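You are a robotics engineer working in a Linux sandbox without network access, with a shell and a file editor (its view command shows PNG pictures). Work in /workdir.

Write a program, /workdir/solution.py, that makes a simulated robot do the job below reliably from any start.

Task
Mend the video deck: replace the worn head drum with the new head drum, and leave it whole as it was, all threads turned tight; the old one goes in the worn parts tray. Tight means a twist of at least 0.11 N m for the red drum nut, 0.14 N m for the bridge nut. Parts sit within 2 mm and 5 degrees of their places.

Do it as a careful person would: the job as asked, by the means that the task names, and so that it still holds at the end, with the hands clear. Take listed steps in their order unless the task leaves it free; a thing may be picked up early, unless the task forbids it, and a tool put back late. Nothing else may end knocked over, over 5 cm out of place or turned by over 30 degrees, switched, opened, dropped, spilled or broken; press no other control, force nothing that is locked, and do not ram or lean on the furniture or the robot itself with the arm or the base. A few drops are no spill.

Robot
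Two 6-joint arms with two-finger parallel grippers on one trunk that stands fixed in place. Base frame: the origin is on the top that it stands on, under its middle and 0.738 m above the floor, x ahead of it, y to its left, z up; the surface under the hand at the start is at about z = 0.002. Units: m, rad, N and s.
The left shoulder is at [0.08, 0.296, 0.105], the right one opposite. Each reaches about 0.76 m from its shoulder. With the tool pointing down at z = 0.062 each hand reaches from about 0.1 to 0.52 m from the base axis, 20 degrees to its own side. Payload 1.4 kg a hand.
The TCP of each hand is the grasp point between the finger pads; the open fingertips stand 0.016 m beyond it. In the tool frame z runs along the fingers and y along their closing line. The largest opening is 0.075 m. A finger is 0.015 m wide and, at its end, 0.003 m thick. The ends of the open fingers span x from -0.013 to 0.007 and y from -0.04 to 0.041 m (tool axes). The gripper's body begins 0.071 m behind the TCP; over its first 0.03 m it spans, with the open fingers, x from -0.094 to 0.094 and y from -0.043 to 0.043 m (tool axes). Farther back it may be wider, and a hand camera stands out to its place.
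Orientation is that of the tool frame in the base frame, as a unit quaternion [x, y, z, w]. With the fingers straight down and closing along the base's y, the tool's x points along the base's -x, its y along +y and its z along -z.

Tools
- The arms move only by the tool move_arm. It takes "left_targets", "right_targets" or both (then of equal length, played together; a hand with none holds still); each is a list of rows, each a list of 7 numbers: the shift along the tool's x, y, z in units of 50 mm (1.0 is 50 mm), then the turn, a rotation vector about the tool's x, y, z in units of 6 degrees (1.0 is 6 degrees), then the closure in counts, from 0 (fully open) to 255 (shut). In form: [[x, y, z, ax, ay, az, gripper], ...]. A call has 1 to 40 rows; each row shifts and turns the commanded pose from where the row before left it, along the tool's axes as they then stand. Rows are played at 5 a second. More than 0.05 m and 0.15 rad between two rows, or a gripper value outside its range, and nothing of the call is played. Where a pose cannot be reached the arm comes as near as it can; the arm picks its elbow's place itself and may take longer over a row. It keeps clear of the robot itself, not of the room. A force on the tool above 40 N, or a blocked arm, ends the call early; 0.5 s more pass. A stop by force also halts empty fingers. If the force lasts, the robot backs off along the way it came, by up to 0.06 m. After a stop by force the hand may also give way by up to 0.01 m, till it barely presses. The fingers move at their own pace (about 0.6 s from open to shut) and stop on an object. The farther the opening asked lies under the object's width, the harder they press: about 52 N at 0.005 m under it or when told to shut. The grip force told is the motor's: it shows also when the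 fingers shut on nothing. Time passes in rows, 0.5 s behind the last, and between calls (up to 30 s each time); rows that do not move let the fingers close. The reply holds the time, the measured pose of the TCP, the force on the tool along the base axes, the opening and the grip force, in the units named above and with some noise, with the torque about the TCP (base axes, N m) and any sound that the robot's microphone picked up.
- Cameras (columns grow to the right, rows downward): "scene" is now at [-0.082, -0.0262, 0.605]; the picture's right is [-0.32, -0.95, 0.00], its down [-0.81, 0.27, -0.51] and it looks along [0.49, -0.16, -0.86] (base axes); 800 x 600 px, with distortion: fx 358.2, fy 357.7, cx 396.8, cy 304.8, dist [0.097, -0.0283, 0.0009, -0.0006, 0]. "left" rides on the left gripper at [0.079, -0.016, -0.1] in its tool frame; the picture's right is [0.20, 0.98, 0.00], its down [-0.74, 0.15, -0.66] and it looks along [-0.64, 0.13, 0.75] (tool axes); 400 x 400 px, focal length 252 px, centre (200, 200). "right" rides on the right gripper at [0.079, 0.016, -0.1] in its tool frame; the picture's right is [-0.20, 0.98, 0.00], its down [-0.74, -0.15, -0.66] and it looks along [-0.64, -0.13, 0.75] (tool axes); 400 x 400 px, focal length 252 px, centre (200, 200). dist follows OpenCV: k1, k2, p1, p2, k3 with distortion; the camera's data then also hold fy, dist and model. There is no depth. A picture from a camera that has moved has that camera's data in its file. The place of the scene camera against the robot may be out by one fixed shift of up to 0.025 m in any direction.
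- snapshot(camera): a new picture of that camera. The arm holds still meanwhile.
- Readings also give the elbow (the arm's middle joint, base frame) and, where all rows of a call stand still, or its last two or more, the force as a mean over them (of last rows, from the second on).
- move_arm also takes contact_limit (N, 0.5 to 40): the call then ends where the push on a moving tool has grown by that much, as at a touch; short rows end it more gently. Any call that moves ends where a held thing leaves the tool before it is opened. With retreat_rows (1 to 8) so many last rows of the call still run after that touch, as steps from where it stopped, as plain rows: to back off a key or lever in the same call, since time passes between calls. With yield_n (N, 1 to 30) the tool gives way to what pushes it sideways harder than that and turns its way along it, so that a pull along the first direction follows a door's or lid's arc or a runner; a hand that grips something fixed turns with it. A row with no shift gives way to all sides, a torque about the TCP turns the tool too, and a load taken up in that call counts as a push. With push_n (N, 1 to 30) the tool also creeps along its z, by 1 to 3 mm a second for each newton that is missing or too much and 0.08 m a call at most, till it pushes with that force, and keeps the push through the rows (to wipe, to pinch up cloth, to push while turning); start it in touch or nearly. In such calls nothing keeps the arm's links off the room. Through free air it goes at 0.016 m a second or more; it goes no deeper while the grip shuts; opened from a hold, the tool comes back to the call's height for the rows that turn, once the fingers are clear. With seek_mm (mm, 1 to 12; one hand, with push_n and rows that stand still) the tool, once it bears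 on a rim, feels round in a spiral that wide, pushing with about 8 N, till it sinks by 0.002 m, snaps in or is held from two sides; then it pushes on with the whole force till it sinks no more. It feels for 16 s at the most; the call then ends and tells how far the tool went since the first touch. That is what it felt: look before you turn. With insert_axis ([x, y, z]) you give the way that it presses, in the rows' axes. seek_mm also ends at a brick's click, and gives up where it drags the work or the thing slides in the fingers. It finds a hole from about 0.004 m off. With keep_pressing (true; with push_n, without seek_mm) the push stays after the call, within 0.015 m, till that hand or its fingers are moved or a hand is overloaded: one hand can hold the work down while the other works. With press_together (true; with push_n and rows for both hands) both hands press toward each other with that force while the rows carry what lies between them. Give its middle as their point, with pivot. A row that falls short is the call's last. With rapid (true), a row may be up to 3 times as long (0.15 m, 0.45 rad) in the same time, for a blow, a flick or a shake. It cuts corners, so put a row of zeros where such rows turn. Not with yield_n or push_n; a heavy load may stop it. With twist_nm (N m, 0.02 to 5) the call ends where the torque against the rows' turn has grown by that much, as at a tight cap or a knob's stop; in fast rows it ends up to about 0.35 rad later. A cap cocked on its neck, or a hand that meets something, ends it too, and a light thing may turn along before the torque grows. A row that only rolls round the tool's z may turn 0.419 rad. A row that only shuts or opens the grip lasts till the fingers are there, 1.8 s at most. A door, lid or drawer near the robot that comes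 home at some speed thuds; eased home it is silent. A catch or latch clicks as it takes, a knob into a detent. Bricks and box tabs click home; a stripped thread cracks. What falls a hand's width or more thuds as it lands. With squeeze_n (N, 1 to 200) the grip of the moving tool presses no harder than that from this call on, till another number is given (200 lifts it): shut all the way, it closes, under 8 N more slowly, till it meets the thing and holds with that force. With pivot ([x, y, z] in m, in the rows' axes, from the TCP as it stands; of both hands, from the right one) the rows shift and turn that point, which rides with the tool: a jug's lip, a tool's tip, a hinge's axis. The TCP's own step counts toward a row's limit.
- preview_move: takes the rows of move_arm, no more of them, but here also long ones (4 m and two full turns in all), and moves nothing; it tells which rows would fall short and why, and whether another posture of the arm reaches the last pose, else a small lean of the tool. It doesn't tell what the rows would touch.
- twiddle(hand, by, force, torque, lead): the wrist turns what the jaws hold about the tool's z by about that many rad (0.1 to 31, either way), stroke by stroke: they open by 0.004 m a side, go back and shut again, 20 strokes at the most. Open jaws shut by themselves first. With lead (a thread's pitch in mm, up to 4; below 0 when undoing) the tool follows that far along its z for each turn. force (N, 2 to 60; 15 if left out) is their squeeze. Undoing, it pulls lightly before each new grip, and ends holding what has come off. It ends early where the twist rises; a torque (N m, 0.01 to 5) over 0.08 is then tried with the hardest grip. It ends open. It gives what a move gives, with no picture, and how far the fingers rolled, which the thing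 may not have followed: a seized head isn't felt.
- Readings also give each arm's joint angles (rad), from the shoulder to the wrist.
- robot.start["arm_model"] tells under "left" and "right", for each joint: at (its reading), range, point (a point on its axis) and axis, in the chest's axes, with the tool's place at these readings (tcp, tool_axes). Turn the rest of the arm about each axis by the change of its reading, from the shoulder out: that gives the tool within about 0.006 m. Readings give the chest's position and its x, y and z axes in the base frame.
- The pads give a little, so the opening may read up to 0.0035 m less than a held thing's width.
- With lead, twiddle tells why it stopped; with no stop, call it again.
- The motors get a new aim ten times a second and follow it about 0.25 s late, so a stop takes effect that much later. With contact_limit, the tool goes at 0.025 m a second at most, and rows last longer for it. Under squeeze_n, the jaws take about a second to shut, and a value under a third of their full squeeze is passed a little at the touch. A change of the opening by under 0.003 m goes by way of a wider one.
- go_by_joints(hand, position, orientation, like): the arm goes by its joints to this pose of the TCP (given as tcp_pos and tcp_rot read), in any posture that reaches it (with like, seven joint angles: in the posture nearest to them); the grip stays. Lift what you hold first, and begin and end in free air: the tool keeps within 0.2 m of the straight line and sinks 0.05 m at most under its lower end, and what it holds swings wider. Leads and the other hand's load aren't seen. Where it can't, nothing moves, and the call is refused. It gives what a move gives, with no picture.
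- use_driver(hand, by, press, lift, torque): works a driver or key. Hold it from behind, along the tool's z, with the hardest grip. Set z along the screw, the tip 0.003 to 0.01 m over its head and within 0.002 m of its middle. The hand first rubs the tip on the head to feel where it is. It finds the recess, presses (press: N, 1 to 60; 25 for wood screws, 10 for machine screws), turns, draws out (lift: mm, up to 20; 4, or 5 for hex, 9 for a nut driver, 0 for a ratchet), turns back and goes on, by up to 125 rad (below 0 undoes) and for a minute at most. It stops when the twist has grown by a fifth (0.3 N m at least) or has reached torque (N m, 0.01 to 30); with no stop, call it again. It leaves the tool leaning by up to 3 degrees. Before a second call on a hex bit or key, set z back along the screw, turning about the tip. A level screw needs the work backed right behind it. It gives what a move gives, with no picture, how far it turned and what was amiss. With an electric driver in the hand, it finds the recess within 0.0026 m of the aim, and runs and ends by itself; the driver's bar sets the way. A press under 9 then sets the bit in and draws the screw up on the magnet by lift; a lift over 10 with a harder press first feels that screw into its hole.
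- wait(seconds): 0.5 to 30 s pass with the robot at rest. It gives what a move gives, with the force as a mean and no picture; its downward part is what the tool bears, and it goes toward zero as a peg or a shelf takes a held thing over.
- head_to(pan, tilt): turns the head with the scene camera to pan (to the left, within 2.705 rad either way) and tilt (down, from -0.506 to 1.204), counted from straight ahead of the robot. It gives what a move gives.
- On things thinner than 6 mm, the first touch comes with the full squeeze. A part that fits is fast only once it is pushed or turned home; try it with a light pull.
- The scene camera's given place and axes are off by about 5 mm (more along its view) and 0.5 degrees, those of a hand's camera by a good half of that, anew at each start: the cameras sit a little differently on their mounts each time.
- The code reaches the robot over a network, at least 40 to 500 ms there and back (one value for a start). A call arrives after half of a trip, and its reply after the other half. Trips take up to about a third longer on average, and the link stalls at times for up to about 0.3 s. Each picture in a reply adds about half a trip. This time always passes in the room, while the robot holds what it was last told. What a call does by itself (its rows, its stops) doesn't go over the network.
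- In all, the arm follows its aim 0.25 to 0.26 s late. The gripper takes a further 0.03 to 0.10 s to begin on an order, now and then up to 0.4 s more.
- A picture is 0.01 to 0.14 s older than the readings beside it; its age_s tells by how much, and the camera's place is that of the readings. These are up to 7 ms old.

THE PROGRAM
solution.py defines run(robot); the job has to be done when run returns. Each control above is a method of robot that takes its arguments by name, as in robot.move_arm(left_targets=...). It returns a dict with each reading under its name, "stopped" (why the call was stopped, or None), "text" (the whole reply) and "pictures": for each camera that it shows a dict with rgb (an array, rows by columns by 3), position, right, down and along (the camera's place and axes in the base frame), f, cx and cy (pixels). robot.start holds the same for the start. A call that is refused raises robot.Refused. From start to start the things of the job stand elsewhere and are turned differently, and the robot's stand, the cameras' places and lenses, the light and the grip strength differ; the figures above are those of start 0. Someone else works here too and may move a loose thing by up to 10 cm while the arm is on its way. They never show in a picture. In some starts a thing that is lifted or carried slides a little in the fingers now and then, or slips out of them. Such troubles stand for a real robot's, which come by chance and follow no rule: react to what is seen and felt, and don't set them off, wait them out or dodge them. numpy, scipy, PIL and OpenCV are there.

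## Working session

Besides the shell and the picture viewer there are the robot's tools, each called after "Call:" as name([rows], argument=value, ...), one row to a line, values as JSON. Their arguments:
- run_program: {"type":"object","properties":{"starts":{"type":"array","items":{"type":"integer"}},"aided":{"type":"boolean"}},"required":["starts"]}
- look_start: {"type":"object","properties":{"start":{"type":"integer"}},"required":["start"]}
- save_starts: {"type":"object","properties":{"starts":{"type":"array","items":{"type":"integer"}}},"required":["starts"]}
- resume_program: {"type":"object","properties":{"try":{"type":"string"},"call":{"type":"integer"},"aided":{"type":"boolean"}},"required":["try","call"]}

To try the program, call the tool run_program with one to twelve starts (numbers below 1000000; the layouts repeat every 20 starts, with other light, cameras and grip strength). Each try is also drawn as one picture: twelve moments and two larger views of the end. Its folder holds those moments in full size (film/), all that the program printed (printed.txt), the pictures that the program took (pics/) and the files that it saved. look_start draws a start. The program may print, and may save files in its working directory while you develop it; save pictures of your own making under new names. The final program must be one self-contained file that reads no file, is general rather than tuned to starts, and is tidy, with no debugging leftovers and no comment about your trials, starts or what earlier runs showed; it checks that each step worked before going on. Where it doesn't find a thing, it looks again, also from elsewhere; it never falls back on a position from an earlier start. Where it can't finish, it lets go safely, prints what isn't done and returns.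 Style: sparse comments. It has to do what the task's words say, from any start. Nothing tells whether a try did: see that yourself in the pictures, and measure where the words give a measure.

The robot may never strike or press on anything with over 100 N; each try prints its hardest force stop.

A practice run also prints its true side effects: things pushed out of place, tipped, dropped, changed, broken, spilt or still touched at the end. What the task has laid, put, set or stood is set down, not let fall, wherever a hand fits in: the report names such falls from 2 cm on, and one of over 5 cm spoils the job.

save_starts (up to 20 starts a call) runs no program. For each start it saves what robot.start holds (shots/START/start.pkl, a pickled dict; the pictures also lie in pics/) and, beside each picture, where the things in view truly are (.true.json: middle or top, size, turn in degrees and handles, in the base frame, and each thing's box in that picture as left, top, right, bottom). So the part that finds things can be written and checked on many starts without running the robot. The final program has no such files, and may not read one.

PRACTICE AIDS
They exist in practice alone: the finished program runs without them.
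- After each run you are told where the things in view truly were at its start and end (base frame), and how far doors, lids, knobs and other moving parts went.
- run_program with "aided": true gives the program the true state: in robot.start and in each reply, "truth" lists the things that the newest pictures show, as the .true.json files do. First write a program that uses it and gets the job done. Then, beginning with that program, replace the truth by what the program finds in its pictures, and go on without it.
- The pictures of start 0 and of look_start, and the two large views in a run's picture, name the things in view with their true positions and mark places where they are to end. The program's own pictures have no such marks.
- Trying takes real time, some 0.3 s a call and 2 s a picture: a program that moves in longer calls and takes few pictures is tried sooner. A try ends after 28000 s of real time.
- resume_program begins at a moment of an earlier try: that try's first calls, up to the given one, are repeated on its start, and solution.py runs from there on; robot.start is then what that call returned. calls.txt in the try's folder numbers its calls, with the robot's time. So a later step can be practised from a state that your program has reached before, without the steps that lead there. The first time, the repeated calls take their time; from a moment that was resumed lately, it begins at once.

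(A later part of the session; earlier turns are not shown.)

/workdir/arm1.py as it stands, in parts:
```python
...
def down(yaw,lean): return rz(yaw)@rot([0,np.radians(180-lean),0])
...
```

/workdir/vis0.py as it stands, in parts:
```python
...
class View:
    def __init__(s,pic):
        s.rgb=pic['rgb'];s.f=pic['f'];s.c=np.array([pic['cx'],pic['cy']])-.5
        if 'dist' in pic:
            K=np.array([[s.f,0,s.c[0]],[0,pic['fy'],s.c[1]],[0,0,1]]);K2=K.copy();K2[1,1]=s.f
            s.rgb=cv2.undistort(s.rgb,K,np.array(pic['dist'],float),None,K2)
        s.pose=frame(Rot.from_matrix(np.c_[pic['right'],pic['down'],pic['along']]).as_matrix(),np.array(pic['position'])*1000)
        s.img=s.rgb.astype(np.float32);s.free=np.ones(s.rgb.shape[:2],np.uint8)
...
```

View /workdir/v/a.png

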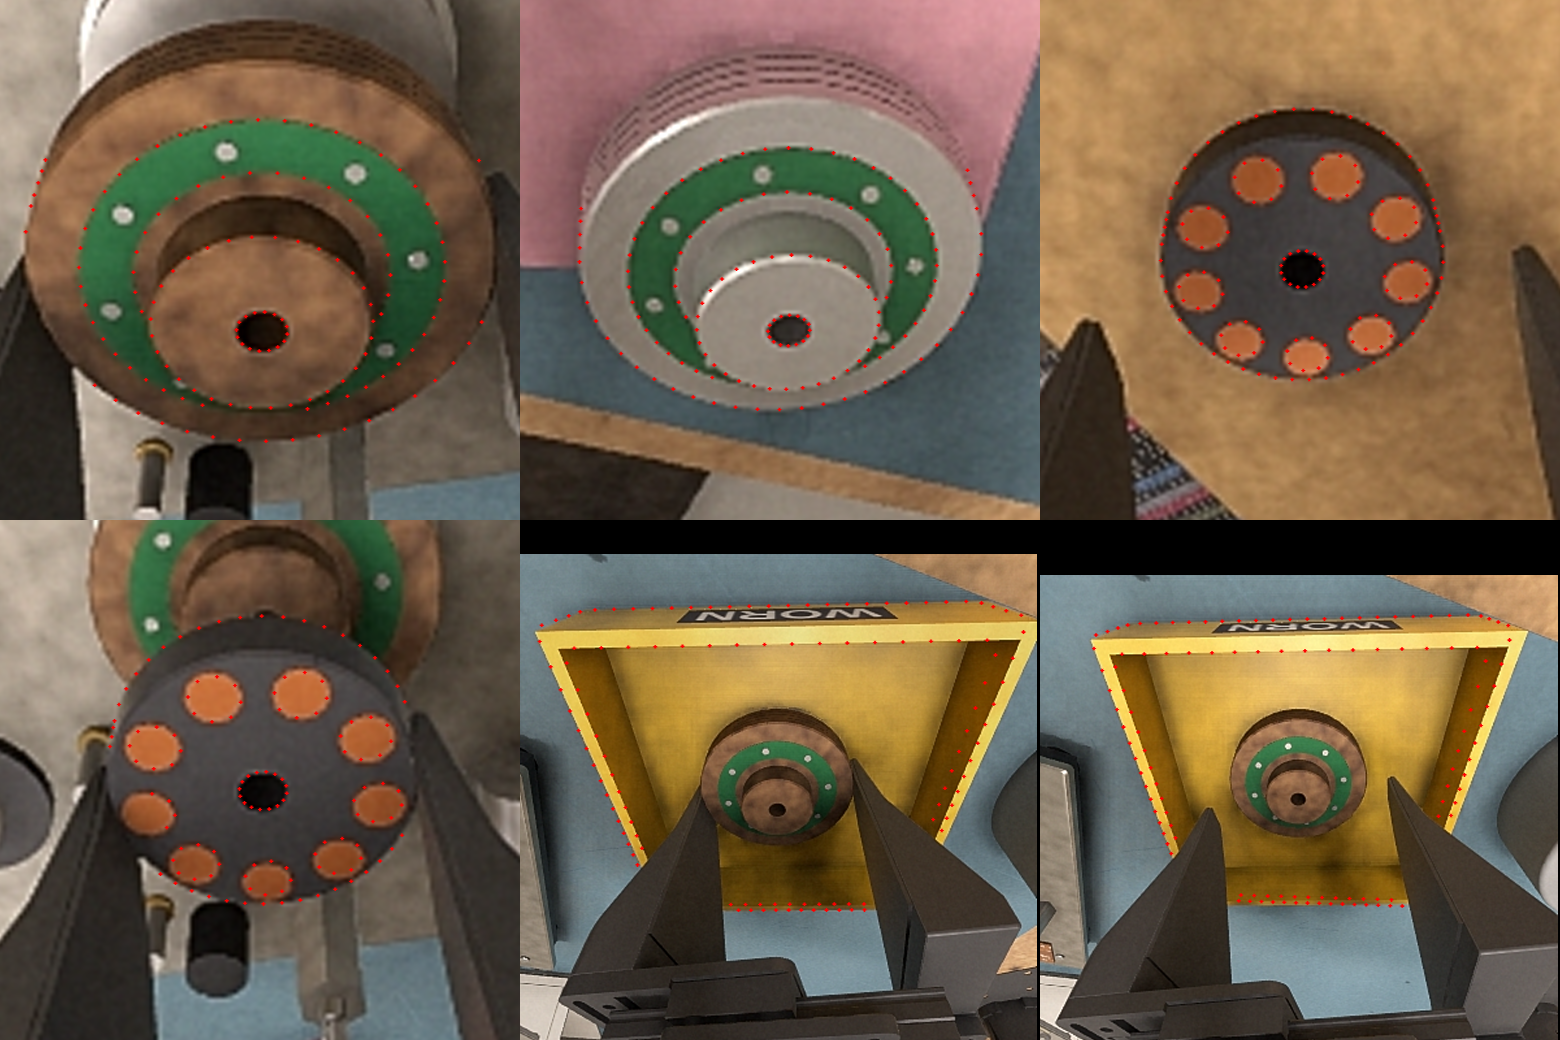

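View /workdir/v/b.png

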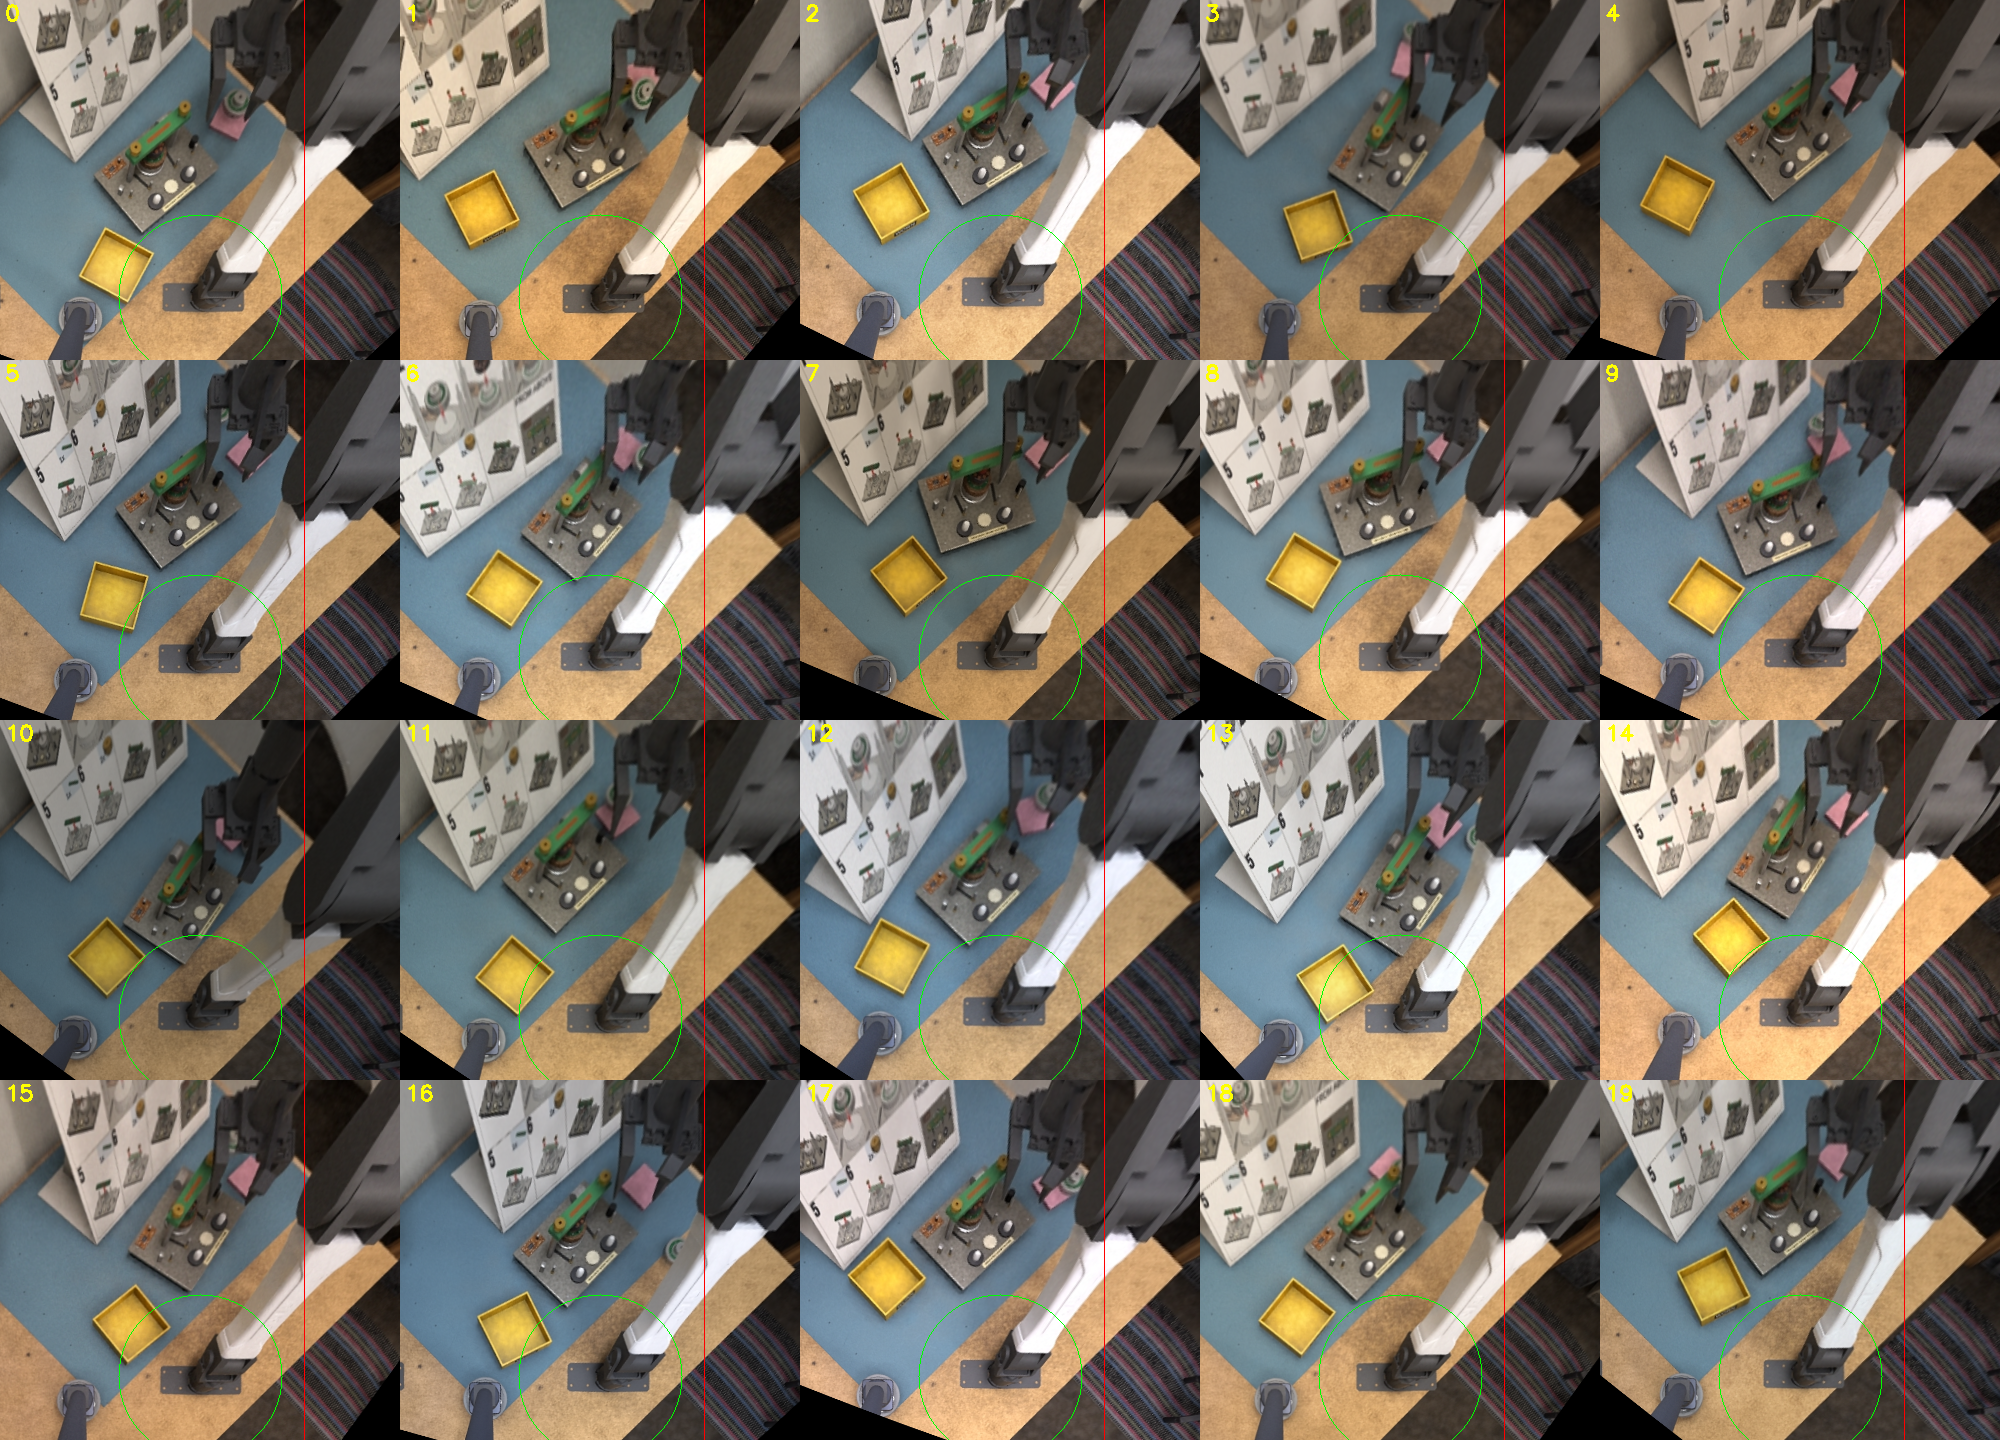

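```bash
mkdir -p /workdir/src; cd /workdir/src; cat > a_vision.py <<'E'
"""Swap the head drum of a video deck, using the right arm.

Lengths are in mm and poses are 4x4 matrices in the base frame. Things are found
by fitting edge models to pictures. The deck also serves as the gauge against
which the readings of the soft arm are corrected.
"""
import copy
from collections import namedtuple
from functools import partial

import cv2
import numpy as np
from scipy.spatial.transform import Rotation

UP = np.array([0.0, 0.0, 1.0])
ARM_AXIS = np.array([60.0, -300.0, 0.0])
PINCH = np.array([-1.5, 0.0, 9.0])  # the point between the pads, in the tool frame
SAFE_HEIGHT = 155
PITCH = 0.8
THREAD_LENGTH = 5.0
SQUEEZE = 30


class Mishap(Exception):
    """A step went wrong in a way that another go may put right."""


# ---------------------------------------------------------------- geometry

def frame(turn=np.eye(3), place=(0, 0, 0)):
    pose = np.eye(4)
    pose[:3, :3], pose[:3, 3] = turn, place
    return pose


def rot(vector):
    return cv2.Rodrigues(np.array(vector, float))[0]


def rz(degrees):
    return rot(UP * np.radians(degrees))


def rotvec(turn):
    return Rotation.from_matrix(turn).as_rotvec()


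def inv(pose):
    return frame(pose[:3, :3].T, -pose[:3, :3].T @ pose[:3, 3])


def apply(pose, points):
    return np.asarray(points) @ pose[:3, :3].T + pose[:3, 3]


def unit(vectors):
    return vectors / np.maximum(np.linalg.norm(vectors, axis=-1, keepdims=True), 1e-9)


def shift(pose, by):
    return frame(pose[:3, :3], pose[:3, 3] + by)


def about(point, vector):
    turn = rot(vector)
    return frame(turn, point - turn @ point)


def twist(x):
    return frame(rot(x[3:]), x[:3])


def untwist(pose):
    return np.r_[pose[:3, 3], rotvec(pose[:3, :3])]


def wrap(degrees):
    return (degrees + 180) % 360 - 180


def heading(pose):
    return np.degrees(np.arctan2(-pose[0, 1], pose[1, 1]))


def tilt(pose):
    return np.degrees(np.arccos(np.clip(pose[2, 2], -1, 1)))


def level(pose, height):
    return frame(rz(heading(pose)), [pose[0, 3], pose[1, 3], height])


def apart(a, b):
    return np.hypot(*(a[:2, 3] - b[:2, 3]))


def azimuth(points):
    offset = np.asarray(points) - ARM_AXIS
    return np.degrees(np.arctan2(offset[..., 1], offset[..., 0]))


def radius(points):
    return np.linalg.norm((np.asarray(points) - ARM_AXIS)[..., :2], axis=-1)


def polar(degrees, distance, height):
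    return ARM_AXIS + rz(degrees) @ [distance, 0, height]


def hand(point, yaw, lean=0):
    """Tool pose with the pinch at a point, the fingers leaning forward from straight down."""
    turn = rz(yaw) @ rot([0, np.radians(180 - lean), 0])
    return frame(turn, np.asarray(point, float) - turn @ PINCH)


def lattice(span, step):
    ticks = np.arange(-(span // step), span // step + 1) * step
    return np.array([(x, y, 0.0) for x in ticks for y in ticks])


# ---------------------------------------------------------------- edge models

# A tint weighs the step in red, green and blue from outside an edge to inside it.
DARK, LIGHT, ANY = (-1 / 3,) * 3, (1 / 3,) * 3, (0, 0, 0)
YELLOW, WARM, RED, ORANGE = (0.5, 0.5, -1), (0.7, 0, -0.7), (1, -0.5, -0.5), (0.7, -0.7, 0)
GREEN, NOT_GREEN = (-0.5, 1, -0.5), (0.5, -1, 0.5)

Edges = namedtuple('Edges', 'points along outward tints')
Fit = namedtuple('Fit', 'pose share cov')


class Solid:
    """An upright cylinder (size: radius) or box (size: half sides). Without a tint it only hides."""

    def __init__(self, x, y, low, high, size, tint=None, count=12, yaw=0, rim=None):
        self.pose = frame(rz(yaw), (x, y, 0))
        self.low, self.high, self.size = low, high, np.array(size, float)
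        self.tint, self.count, self.rim = tint, count, rim
        self.opaque = high - low > 1.5

    def ring(self):
        if self.size.ndim == 0:
            angles = np.arange(self.count) * 2 * np.pi / self.count
            outward = np.c_[np.cos(angles), np.sin(angles), 0 * angles]
            return outward * self.size, outward
        points, outward = [], []
        for axis, count in enumerate(np.broadcast_to(self.count, 2)):
            for normal in np.eye(3)[1 - axis] * [[-1], [1]]:
                steps = (np.arange(count) + 0.5) / count * 2 - 1
                points += [normal + step * np.eye(3)[axis] for step in steps]
                outward += [normal] * count
        return np.array(points) * [*self.size, 0], np.array(outward)

    def flanks(self, eye):
        if self.size.ndim == 0:
            opening = np.arccos(min(self.size / (np.hypot(*eye[:2]) + 1e-6), 1))
            angles = np.arctan2(eye[1], eye[0]) + np.array([-opening, opening])
            outward = np.c_[np.cos(angles), np.sin(angles), 0 * angles][:2 if opening > 0.6 else 0]
            return outward * self.size, outward
        outward = np.array([[1, 1, 0], [1, -1, 0], [-1, 1, 0], [-1, -1, 0.0]])
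        corners = outward * [*self.size, 0]
        facing = (eye - corners) * outward > 0
        seen = facing[:, 0] != facing[:, 1]
        return corners[seen], outward[seen]

    def edges(self, eye):
        """The outline as seen from eye; with rim, the whole upper rim in place of the foot."""
        eye = apply(inv(self.pose), eye)
        points, outward = self.ring()
        near = ((eye - points) * outward).sum(1) > 0
        heights = np.where(near & (self.rim is None), self.low, self.high)
        found = [(points + np.outer(heights, UP), np.cross(UP, outward), outward)]
        if self.high - self.low > 4:
            points, outward = self.flanks(eye)
            for height in np.linspace(self.low, self.high, 9)[1::2]:
                found.append((points + UP * height, 0 * points + UP, outward))
        points, along, outward = map(np.vstack, zip(*found))
        back = self.pose[:3, :3].T
        return Edges(apply(self.pose, points), along @ back, outward @ back, 0 * points + self.tint)

    def hides(self, eye, points, pad=0.7):
        eye = apply(inv(self.pose), eye)
        rays = apply(inv(self.pose), points) - eye
        rays[np.abs(rays) < 1e-9] = 1e-9
        spans = [np.array([[self.low - eye[2]], [self.high + pad - eye[2]]]) / rays[:, 2]]
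        sides = np.array([[-1], [1]])
        if self.size.ndim == 0:
            a, b = (rays[:, :2] ** 2).sum(1), rays[:, :2] @ eye[:2]
            c = eye[:2] @ eye[:2] - (self.size + pad) ** 2
            spans.append((sides * np.sqrt(np.maximum(b * b - a * c, 0)) - b) / a)
        else:
            spans += [(sides * (self.size[k] + pad) - eye[k]) / rays[:, k] for k in (0, 1)]
        enter, leave = np.min(spans, 1).max(0), np.max(spans, 1).min(0)
        ahead = enter < 1 - (3 * pad + 0.5) / np.linalg.norm(rays, axis=1)
        return (enter < leave) & (leave > 0) & ahead & (points[:, 2] < self.high - 0.1)

    def gap(self, points):
        """Distance of points from the solid, taken as reaching down to the table."""
        local = apply(inv(self.pose), points)
        if self.size.ndim == 0:
            beside = np.linalg.norm(local[..., :2], axis=-1) - self.size
        else:
            beside = (np.abs(local[..., :2]) - self.size).max(-1)
        return np.maximum(beside, local[..., 2] - self.high)

    def hull(self):
        points = self.ring()[0]
        return apply(self.pose, np.vstack([points + UP * self.low, points + UP * self.high]))

    def placed(self, pose, tinted):
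        other = copy.copy(self)
        other.pose = level(pose, 0) @ self.pose
        other.low, other.high = self.low + pose[2, 3], self.high + pose[2, 3]
        other.tint = self.tint if tinted else None
        return other


class Strand:
    """A straight edge of something dark."""
    opaque, tint = False, DARK

    def __init__(self, start, end, outward, count):
        points = np.linspace(start, end, 2 * count + 1)[1::2]
        self.line = Edges(points, *(0 * points + row for row in (unit(end - start), outward, DARK)))

    def edges(self, eye):
        return self.line


def pick_rows(edges, rows):
    return Edges(*(column[rows] for column in edges))


def outline(model, eye):
    found = [(piece, piece.edges(eye)) for piece in model if piece.tint is not None]
    edges = Edges(*map(np.vstack, zip(*(edges for _, edges in found))))
    hidden = np.zeros(len(edges.points), bool)
    for solid in model:
        if solid.opaque:
            own = np.concatenate([[piece is solid] * len(e.points) for piece, e in found])
            hidden |= solid.hides(eye, edges.points) & ~own
    return pick_rows(edges, ~hidden)


def deck_model():
    model = [Solid(0, 0, 25.5, 25.5, (120, 90), WARM, (30, 22)),
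             Solid(-74, 71.5, 28, 28, (26, 11.5), WARM, (12, 6)),
             Solid(102, -8, 26.8, 46.3, 7.8, DARK, 20),
             Solid(0, 25, 22, 44, 33), Solid(0, 25, 44, 84, 3),
             Solid(-100, 12, 22, 40, (6, 6)), Solid(95, 68, 22, 44, (14, 12))]
    for side in (-1, 1):
        model += [Solid(50 * side, -56, 26.7, 31.2, 18.9, DARK, 36), Solid(50 * side, -56, 27, 44, 8),
                  Solid(43.1 * side, 2.8, 26.5, 26.5, (25.15, 3.4), DARK, (12, 2), yaw=82 * side),
                  Solid(64 * side, 25, 22, 91, 7.5), Solid(64 * side, 25, 91, 111, 2.5)]
        model += [Solid(104 * side, y, 27.5, 28.5, 2.3, LIGHT, 8) for y in (-74, 74)]
    for x, y in (40, -22), (-40, -22), (-88, -8), (92, -22):
        model += [Solid(x, y, 28.5, 30, 4.6, YELLOW), Solid(x, y, 27, 45, 2.5)]
    return model


def bridge_model():
    return [Solid(0, 0, 3.4, 12.3, (76.9, 15), GREEN, (30, 7)),
            Solid(0, 0, 12.6, 12.6, (30.2, 4.2), ORANGE, (15, 2)),
            Solid(-64, 0, 12.3, 12.3, 3.2, DARK), Solid(64, 0, 12.3, 12.3, 3.2, DARK)]


def bridge_nut_model():
    return [Solid(0, 0, 4.2, 14, 10.9, WARM, 32), Solid(0, 0, 14, 14, 2.7, DARK)]


def drum_nut_model():
    return [Solid(0, 0, 5.1, 14, 12, RED, 32), Solid(0, 0, 14, 14, 3.2, DARK)]


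def rotor_model():
    magnets = [Solid(*(rz(angle) @ [15.7, 0, 0])[:2], 10.2, 10.2, 3.3, WARM, 8) for angle in range(0, 360, 40)]
    return [Solid(0, 0, 0.9, 10, 21, ANY, 48), Solid(0, 0, 10, 10, 3.2, DARK, 16)] + magnets


def drum_model():
    return [Solid(0, 0, 0, 11.5, 31.1, ANY, 40, rim=True), Solid(0, 0, 12, 21.9, 13.9, ANY, 28, rim=True),
            Solid(0, 0, 12.65, 12.65, 24, GREEN, 48), Solid(0, 0, 12.65, 12.65, 16.9, NOT_GREEN, 32),
            Solid(0, 0, 22.5, 22.5, 3.2, DARK, 16)]


def tray_model():
    return [Solid(0, 0, 0, 30, (65, 65), YELLOW, 20), Solid(0, 0, 30, 30, (60, 60), DARK, 12)]


def finger_corners(opening):
    """Each finger's outline in the tool frame, from its outer root round the tip to its inner root."""
    left = [(5.7, -22.6, -48.4), (5.1, -7.5, -11.3), (5.1, -2.5, 15.7),
            (3.4, -0.4, 16.8), (-7.9, 0.0, 14.8), (-42.9, -2.0, -24.6)]
    right = [(4.5, 23.1, -49.1), (4.3, 7.6, -11.4), (4.1, 2.7, 16.7),
             (4.1, 0.0, 15.3), (-8.2, -0.6, 12.0), (-43.2, 1.4, -24.3)]
    spread = np.array([0, opening / 2, 0])
    return left - spread, right + spread


def finger_model(opening):
    model = []
    for corners, side in zip(finger_corners(opening), (-1, 1)):
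        outward = [(0, side, 0)] * 2 + [UP] + [(0, -side, 0)] * 2
        model += map(Strand, corners, corners[1:], outward, (16, 16, 2, 6, 24))
    return model


# ---------------------------------------------------------------- pictures

class View:
    """A picture without distortion, its camera's pose and the mask of what is not hidden in it."""

    def __init__(self, picture):
        image = picture['rgb']
        self.focal, self.middle = picture['f'], np.array([picture['cx'], picture['cy']]) - 0.5
        if 'dist' in picture:
            lens, plain = (np.array([[self.focal, 0, self.middle[0]], [0, fy, self.middle[1]], [0, 0, 1]])
                           for fy in (picture['fy'], self.focal))
            image = cv2.undistort(image, lens, np.array(picture['dist'], float), None, plain)
        axes = Rotation.from_matrix(np.c_[picture['right'], picture['down'], picture['along']])
        self.pose = frame(axes.as_matrix(), np.array(picture['position']) * 1000)
        self.image = image.astype(np.float32)
        self.free = np.pad(np.ones(np.subtract(image.shape[:2], 6), bool), 3)
        self.slopes = None

    def pixels(self, points):
        local = (points - self.pose[:3, 3]) @ self.pose[:3, :3]
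        return self.middle + self.focal * local[..., :2] / np.maximum(local[..., 2:], 1.0)

    def sample(self, layer, pixels):
        index = np.rint(pixels).astype(int)
        return layer[index[..., 1].clip(0, layer.shape[0] - 1), index[..., 0].clip(0, layer.shape[1] - 1)]

    def cover(self, polygon):
        mask = cv2.fillPoly(np.zeros(self.free.shape, np.uint8), [np.rint(polygon).astype(np.int32)], 1)
        self.free &= cv2.dilate(mask, cv2.getStructuringElement(cv2.MORPH_ELLIPSE, (7, 7))) == 0
        self.slopes = None

    def cover_thing(self, model, pose):
        points = apply(pose, np.vstack([solid.hull() for solid in model]))
        self.cover(cv2.convexHull(self.pixels(points).astype(np.float32)))

    def contrast(self):
        """Relative slope of each colour along the columns and the rows."""
        if self.slopes is None:
            smooth = cv2.GaussianBlur(self.image, (0, 0), 1.5)
            brightness = cv2.GaussianBlur(self.image, (0, 0), 3) + 12
            slopes = [cv2.Sobel(smooth, -1, *order, ksize=1) / brightness for order in ((1, 0), (0, 1))]
            self.slopes = -1.5 * np.concatenate(slopes, 2) * self.free[..., None]
        return self.slopes

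    def project(self, model, pose):
        """The model's visible edges with their pixels and outward normals."""
        edges = outline(model, apply(inv(pose), self.pose[:3, 3]))
        pixels = self.pixels(apply(pose, edges.points))
        along, outward = (self.pixels(apply(pose, edges.points + 0.1 * way)) - pixels
                          for way in (edges.along, edges.outward))
        normals = unit(along)[:, ::-1] * [-1, 1]
        return edges, pixels, normals * np.sign((outward * normals).sum(1, keepdims=True))

    def probe(self, pixels, normals, tints, reach):
        """Offset and strength of the likeliest edge along each normal."""
        offsets = np.arange(-reach - 3, reach + 3.1, 0.5)
        lines = pixels[:, None] + offsets[:, None] * normals[:, None]
        aside = normals[:, None, ::-1] * [-0.8, 0.8]
        profile = np.mean([cv2.remap(self.image, (lines + k * aside).astype(np.float32), None, cv2.INTER_LINEAR,
                                     borderMode=cv2.BORDER_REPLICATE) for k in (-1, 0, 1)], 0)
        profile = cv2.GaussianBlur(profile, (5, 1), 1.0)
        steps, offsets = profile[:, :-4] - profile[:, 4:], offsets[2:-2]
        brightness = cv2.blur(profile, (13, 1))[:, 2:-2] + 12
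        relative, untinted = steps / brightness, ~tints.any(1, keepdims=True)
        answer = np.where(untinted, 0.6 * np.linalg.norm(relative, axis=2), (relative * tints[:, None]).sum(2))
        peaks = (answer >= np.roll(answer, 1, 1)) & (answer > np.roll(answer, -1, 1)) & (np.abs(offsets) <= reach)
        rows, last = np.arange(len(pixels)), len(offsets) - 2
        best = np.argmax(peaks * answer * np.exp(-0.85 * (offsets / reach) ** 2), 1).clip(1, last)
        tints = np.where(untinted, 0.6 * unit(relative[rows, best]), tints)
        answer = (steps * (tints / brightness[rows, best])[:, None]).sum(2)
        around = np.array([[-1], [0], [1]])
        for _ in range(2):
            best = (best + np.argmax(answer[rows, best + around], 0) - 1).clip(1, last)
        a, b, c = answer[rows, best + around]
        found = offsets[best] + 0.25 * np.clip((a - c) / np.minimum(a - 2 * b + c, -1e-6), -1, 1)
        return found, b * (np.abs(found) <= reach)

    def track(self, model, prior, spread, reaches=(6, 4, 2, 2), centre=(0, 0, 0)):
        """Fit a model near a prior pose. spread is the prior's deviation in mm and rad about centre."""
        info, x, pivot = np.diag(1 / np.square(spread)), np.zeros(6), frame(place=centre)

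        def pose(x):
            return prior @ pivot @ twist(x) @ inv(pivot)

        for reach in reaches:
            edges, pixels, normals = self.project(model, pose(x))
            seen = self.sample(self.free, pixels)
            if seen.sum() < 12:
                return Fit(prior, 0.0, None)
            edges, pixels, normals = pick_rows(edges, seen), pixels[seen], normals[seen]
            offsets, strengths = self.probe(pixels, normals, edges.tints, reach)
            goals, trust = (pixels * normals).sum(1) + offsets, np.clip((strengths - 0.04) / 0.15, 0, 1)

            def miss(x):
                return goals - (self.pixels(apply(pose(x), edges.points)) * normals).sum(1)

            for _ in range(4):
                error = miss(x)
                slope = np.array([(error - miss(x + d)) / d.sum() for d in np.diag([0.01] * 3 + [1e-4] * 3)])
                weighted = slope * trust / (1 + (4 * error / reach) ** 2) ** 2 / (reach / 2) ** 2
                normal = weighted @ slope.T + info
                x = x + np.linalg.solve(normal, weighted @ error - info @ x)
        agreeing = ((np.abs(error) < 1) & (trust > 0.3)).sum()
        return Fit(pose(x), agreeing / max(seen.sum(), 0.35 * len(seen)), np.linalg.inv(normal))

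    def match(self, model, around, span, turns=(0,)):
        """Score and pose where the model fits best when slid and turned over the table."""
        slides = lattice(span, 2 * np.linalg.norm(around[:3, 3] - self.pose[:3, 3]) / self.focal)
        best = (0.0, around)
        for turn in turns:
            pose = around @ frame(rz(turn))
            edges, _, normals = self.project(model, pose)
            rows = np.flatnonzero(edges.tints.any(1))
            rows = rows[::len(rows) // 150 + 1]
            weights = (normals[rows, :, None] * edges.tints[rows, None]).reshape(-1, 6).astype(np.float32)
            slopes = self.sample(self.contrast(), self.pixels(apply(pose, edges.points[rows]) + slides[:, None]))
            scores = np.clip(np.einsum('spc,pc->sp', slopes, weights) / 0.12, -0.3, 1).mean(1)
            if scores.max() > best[0]:
                best = (scores.max(), shift(pose, slides[scores.argmax()]))
        return best

    def search(self, model, height, turns, places):
        """Matches in tiles round the given places, the best first."""
        found = [self.match(model, frame(place=[*place[:2], height]), 52, turns) for place in places
                 if self.sample(self.free, self.pixels(place + lattice(50, 50))).any()]
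        return sorted(found, key=lambda match: -match[0])

    def colour(self, points):
        return np.median(self.sample(self.image, self.pixels(points)), 0)


E
cat > b_arm.py <<'E'
# ---------------------------------------------------------------- the arm

class Chain:
    """The right arm's joints as the robot describes them."""

    def __init__(self, start):
        model, chest = start['arm_model']['right'], np.array(start['chest position'])
        self.joints = [k for k, (low, high) in enumerate(model['range']) if high > low]
        self.points = (np.array(model['point'])[self.joints] + chest) * 1000
        self.axes = unit(np.array(model['axis'])[self.joints])
        self.angles = np.array(model['at'])[self.joints]
        self.low, self.high = np.array(model['range'])[self.joints].T
        tool_axes = Rotation.from_matrix(np.array(model['tool_axes']).T).as_matrix()
        self.tool = frame(tool_axes, (np.array(model['tcp']) + chest) * 1000)

    def forward(self, angles):
        pose, axes, points = np.eye(4), [], []
        for axis, point, change in zip(self.axes, self.points, angles - self.angles):
            axes.append(pose[:3, :3] @ axis)
            points.append(apply(pose, point))
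            pose = pose @ about(point, axis * change)
        return pose @ self.tool, np.array(axes), np.array(points)

    def solve(self, pose):
        """Least margin to a joint limit (below 0: out of reach), and the joints' axes and points."""
        angles, bearing = self.angles.copy(), azimuth(pose[:3, 3])
        angles[[0, 5]] = np.radians([bearing, wrap(bearing - heading(pose))])
        for _ in range(20):
            tool, axes, points = self.forward(angles)
            error = np.r_[(pose[:3, 3] - tool[:3, 3]) / 300, rotvec(pose[:3, :3] @ tool[:3, :3].T)]
            if np.abs(error).max() < 1e-4:
                return min(*(angles - self.low), *(self.high - angles), angles[2] - 0.35), axes, points
            slope = np.c_[np.cross(axes, tool[:3, 3] - points) / 300, axes]
            step = np.linalg.solve(slope @ slope.T + 1e-4 * np.eye(6), slope @ error)
            angles += step * min(1, 0.5 / np.abs(step).max())
            angles[2] = max(angles[2], 0.2)
        return -1, axes, points


class Gauge:
    """Kalman filter over 6 joint offsets, 2 sags, the hand's mounting and the deck's x, y, z and yaw."""
    SPREAD = np.array([.015, .015, .02, .035, .035, .035, .003, .003, 2, 2, 2, .01, .01, .01, 15, 15, .7, .1])
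    DRIFT = np.r_[np.zeros(14), 0.1, 0.1, 0, 0.0005]
    CENTRE = np.array([0, 0, 50.0])

    def __init__(self, start):
        self.chain = Chain(start)
        self.state, self.cov = np.zeros(18), np.diag(self.SPREAD ** 2)
        self.state[7:10] = 0.004, 2, -0.7

    def bend(self, read, axes, points, state):
        offsets = state[:6].copy()
        places = np.array([points[1:3].mean(0), points[2:4].mean(0), points[4], apply(read, -90 * UP)])
        weights = np.outer([1.2, 0.9, 0.4, 0.8], -0.0098 * UP)
        for joint, usual in (1, 5), (2, 4):
            load = np.cross(places - points[joint], weights)[joint - 1:].sum(0) @ axes[joint]
            offsets[joint] += state[5 + joint] * (load - usual)
        error = np.eye(4)
        for axis, point, offset in zip(axes, points, offsets):
            error = error @ about(point, axis * offset)
        return error @ read @ twist(state[8:14])

    def true(self, read):
        return self.bend(read, *self.chain.solve(read)[1:], self.state)

    def aim(self, pose, rounds=3):
        """What must be commanded for the tool to be truly at pose."""
        read = pose
        for _ in range(rounds):
            read = read @ inv(self.true(read)) @ pose
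        return read

    def reaches(self, pose, margin=0.035):
        return self.chain.solve(self.aim(pose, 1))[0] > margin

    def deck(self, state=None):
        state = self.state if state is None else state
        return frame(rot(UP * state[17]), state[14:17])

    def place_deck(self, pose):
        for k, value in zip((14, 15, 17), (*pose[:2, 3], np.radians(heading(pose)))):
            self.cov[k] = self.cov[:, k] = 0
            self.state[k], self.cov[k, k] = value, self.SPREAD[k] ** 2

    def update(self, read, seen, cov):
        """Take in the deck's pose as seen from the tool; say no if the deck must have moved."""
        axes, points = self.chain.solve(read)[1:]
        centre = frame(place=self.CENTRE)

        def miss(state):
            return untwist(inv(self.bend(read, axes, points, state) @ seen @ centre) @ self.deck(state) @ centre)

        noise = cov + np.diag([0.4 ** 2] * 3 + [0.003 ** 2] * 3)
        prior, state = self.cov + np.diag(self.DRIFT ** 2), self.state
        for _ in range(3):
            error = miss(state)
            slope = np.array([(miss(state + d) - error) / d.sum() for d in np.diag(self.SPREAD * 1e-3)]).T
            scatter = slope @ prior @ slope.T + noise
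            gain = prior @ slope.T @ np.linalg.inv(scatter)
            news = error + slope @ (self.state - state)
            state = self.state - gain @ news
        if news @ np.linalg.solve(scatter, news) > 60:
            return False
        self.state, self.cov = state, prior - gain @ scatter @ gain.T
        return True


def between(start, end, step, angle):
    turn, way = rotvec(end[:3, :3] @ start[:3, :3].T), end[:3, 3] - start[:3, 3]
    count = int(np.ceil(max(1, np.linalg.norm(way) / step, np.linalg.norm(turn) / angle)))
    return [frame(rot(turn * k) @ start[:3, :3], start[:3, 3] + way * k) for k in np.linspace(0, 1, count + 1)[1:]]


class Arm:
    """Moves the right hand to true poses and takes its pictures."""

    def __init__(self, robot):
        self.robot, self.reading = robot, robot.start
        self.gauge = Gauge(robot.start)
        self.command, self.goal, self.trim = self.read, self.at, np.zeros(3)
        self.closure, self.adrift = 0, False
        self.mount = self.camera = inv(self.read) @ View(robot.start['pictures']['right']).pose

    @property
    def read(self):
        turn = Rotation.from_quat(self.reading['right_tcp_rot']).as_matrix()
        return frame(turn, np.array(self.reading['right_tcp_pos']) * 1000)

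    @property
    def at(self):
        return self.gauge.true(self.read)

    @property
    def width(self):
        return self.reading['right_opening'] * 1000

    def call(self, name, **arguments):
        try:
            reply = getattr(self.robot, name)(**arguments)
        except self.robot.Refused as refusal:
            raise Mishap(f'the robot refused: {refusal}') from refusal
        if 'right_tcp_pos' in reply:
            self.reading = reply
        return reply

    def play(self, commands, closures=None, **options):
        closures = closures or [self.closure] * len(commands)
        for first in range(0, len(commands), 40):
            rows, command = [], self.command
            for target, closure in zip(commands[first:first + 40], closures[first:first + 40]):
                step = untwist(inv(command) @ target)
                step = np.r_[step[:3].round(1), step[3:].round(4)]  # as the robot rounds them
                command = command @ twist(step)
                rows.append([*(step[:3] / 50).tolist(), *np.degrees(step[3:] / 6).tolist(), closure])
            reply = self.call('move_arm', right_targets=rows, squeeze_n=SQUEEZE, **options)
            self.command, self.closure = command, rows[-1][-1]
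            if reply['stopped'] or 'out of reach' in reply['text']:
                self.command, self.goal, self.adrift = self.read, self.at, True
                raise Mishap(f"the arm stopped: {reply['stopped'] or 'out of reach'}")

    def aim(self, pose):
        return shift(self.gauge.aim(pose), self.trim)

    def within_reach(self, pose):
        """The pose, leant outward as far as the arm needs to get there."""
        point = apply(pose, PINCH)
        axis = rz(azimuth(point)) @ [0, -1, 0]
        for lean in range(0, 61, 2):
            leant = about(point, axis * np.radians(lean)) @ pose
            if self.gauge.reaches(leant, 0.015):
                return leant
        raise Mishap('a place is out of reach')

    def go(self, *poses, step=30):
        path = [self.command]
        for pose in map(self.within_reach, poses):
            path += between(path[-1], self.aim(pose), step, 0.12)
        self.goal = poses[-1]
        self.play(path[1:])

    def move(self, by, step=6):
        self.go(shift(self.goal, by), step=step)

    def travel(self, pose):
        """Rise, swing round the arm's axis above everything and come down on pose."""
        ends = [shift(end, UP * max(0, SAFE_HEIGHT - end[2, 3])) for end in (self.goal, pose)]
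        bearings = [azimuth(end[:3, 3]) for end in ends]
        ahead = [about(ARM_AXIS, -UP * np.radians(bearing)) @ end for end, bearing in zip(ends, bearings)]
        count = int(np.ceil(max(1, abs(bearings[1] - bearings[0]) / 5, len(between(*ahead, 29, 0.11)))))
        turn, way = rotvec(ahead[1][:3, :3] @ ahead[0][:3, :3].T), ahead[1][:3, 3] - ahead[0][:3, 3]
        path = between(self.goal, ends[0], 28, 1)
        for k in np.linspace(0, 1, count + 1)[1:]:
            swing = about(ARM_AXIS, UP * np.radians(np.interp(k, (0, 1), bearings)))
            path.append(swing @ frame(rot(turn * k) @ ahead[0][:3, :3], ahead[0][:3, 3] + way * k))
        self.trim = np.zeros(3)
        self.go(*path, *between(ends[1], pose, 28, 1)[:-1], pose)

    def settle(self, tolerance=0.5):
        """Work off the lag of the soft joints."""
        for _ in range(6):
            miss = apply(self.goal, PINCH) - apply(self.at, PINCH)
            if np.abs(miss * [1, 1, 0.6]).max() < tolerance:
                break
            self.trim = np.clip(self.trim + 0.8 * miss, -14, 14)
            self.go(self.goal, step=4)

    def sink(self, depth):
        """Go down in short steps; say whether something held the hand up within depth."""
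        heights = [self.at[2, 3]]
        while heights[0] - heights[-1] < depth:
            self.move(-3.5 * UP)
            heights.append(self.at[2, 3])
            if len(heights) > 3 and heights[-3] - heights[-1] < 1.5:
                return True
        return False

    def ease(self):
        """Stop pressing."""
        self.go(shift(self.goal, UP * (self.at[2, 3] - self.goal[2, 3] - 1)), step=4)

    def jaws(self, opening):
        self.play([self.command], [closure_for(opening)])

    def regain(self):
        """After a stop the commanded pose is unknown, so give the robot a known one."""
        pose = self.read
        self.call('go_by_joints', hand='right', position=(pose[:3, 3] / 1000).tolist(),
                  orientation=Rotation.from_matrix(pose[:3, :3]).as_quat().tolist(),
                  like=list(self.reading['right_joint angles']))
        self.command, self.goal, self.adrift = pose, self.gauge.true(pose), False

    def picture(self):
        view = View(self.call('snapshot', camera='right')['pictures']['right'])
        view.read = view.pose @ inv(self.mount)
        view.tool = self.gauge.true(view.read)
        view.pose = view.tool @ self.camera
        return view

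    def look(self):
        view = self.picture()
        for corners in finger_corners(self.width):
            roots = [3 * corners[-1] - 2 * corners[-2], 3 * corners[0] - 2 * corners[1]]
            inner, outer = view.pixels(apply(view.tool, corners[[-1, 0]]))
            pixels = view.pixels(apply(view.tool, corners))
            view.cover(np.vstack([pixels, 3 * inner - 2 * pixels[-2], 3 * outer - 2 * pixels[1]]))
        view.free[305:] = False
        return view

    def place_camera(self):
        """Find the camera's true seat on the hand from the fingers in its picture."""
        view = self.picture()
        fit = view.track(finger_model(self.width), view.pose @ inv(self.mount), [3] * 3 + [0.007] * 3,
                         (12, 8, 5, 3, 2, 2), self.mount[:3, 3])
        if fit.share > 0.75:
            self.camera = inv(fit.pose) @ view.pose
        return fit.share > 0.75


def closure_for(opening):
    return round(255 * (1 - opening / 75))


E
sed -i '/roots = \[3 \* corners/d' b_arm.py; grep -n "Refused" /workdir/*.py | head; python3 - <<'E'
import pickle
s=pickle.load(open('/workdir/shots/0/start.pkl','rb'));print([k for k in s]);print(s['right_joint angles'],s['arm_model']['right']['range'])
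L=pickle.load(open('/workdir/runs/014_start0/log.pkl','rb'));print([k for k in L[0]['r']]);print(L[0]['r']['text'][-600:])
E
```

```text
['stopped', 'text', 'time_s', 'left_tcp_pos', 'left_tcp_rot', 'left_ft_force', 'left_wrist_torque', 'left_opening', 'left_grasp_force', 'left_joint angles', 'left_elbow', 'right_tcp_pos', 'right_tcp_rot', 'right_ft_force', 'right_wrist_torque', 'right_opening', 'right_grasp_force', 'right_joint angles', 'right_elbow', 'chest position', 'chest axes', 'head pan, tilt', 'pictures', 'arm_model']
[0.007, 0.452, 0.0, 1.285, 1.429, 1.567, 0.007] [[-2.58309, 3.01942], [-1.53589, 2.05949], [0.0, 0.0], [0.03491, 3.05433], [-1.53589, 1.53589], [0.03491, 3.10669], [-2.05949, 2.05949]]
['stopped', 'text', 'time_s', 'left_tcp_pos', 'left_tcp_rot', 'left_ft_force', 'left_wrist_torque', 'left_opening', 'left_grasp_force', 'left_joint angles', 'left_elbow', 'right_tcp_pos', 'right_tcp_rot', 'right_ft_force', 'right_wrist_torque', 'right_opening', 'right_grasp_force', 'right_joint angles', 'right_elbow', "right joints allow a turn about the tool's z of", 'chest position', 'chest axes', 'head pan, tilt', 'pictures']
int angles: [0.195, 0.072, 0.0, 1.672, 1.428, 1.566, 0.195]
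left_elbow: [0.098, 0.292, 0.3679]
right_tcp_pos: [0.2607, -0.3709, 0.0243]
right_tcp_rot: [0.176, 0.984, -0.002, 0.009]
right_ft_force: [1.4, -1.0, 0.8]
right_wrist_torque: [0.01, 0.03, 0.0]
right_opening: 0.023
right_grasp_force: 18.1
right_joint angles: [-0.34, 0.01, 0.0, 2.224, 0.89, 1.573, 0.014]
right_elbow: [0.081, -0.3079, 0.3691]
right joints allow a turn about the tool's z of: [2.094, -2.269]
chest position: [-0.0001, 0.0, 0.1051]
chest axes: [[1.0, 0.0, 0.0], [0.0, 1.0, 0.0], [0.0, 0.0, 1.0]]
head pan, tilt: [-0.323, 1.033]
```

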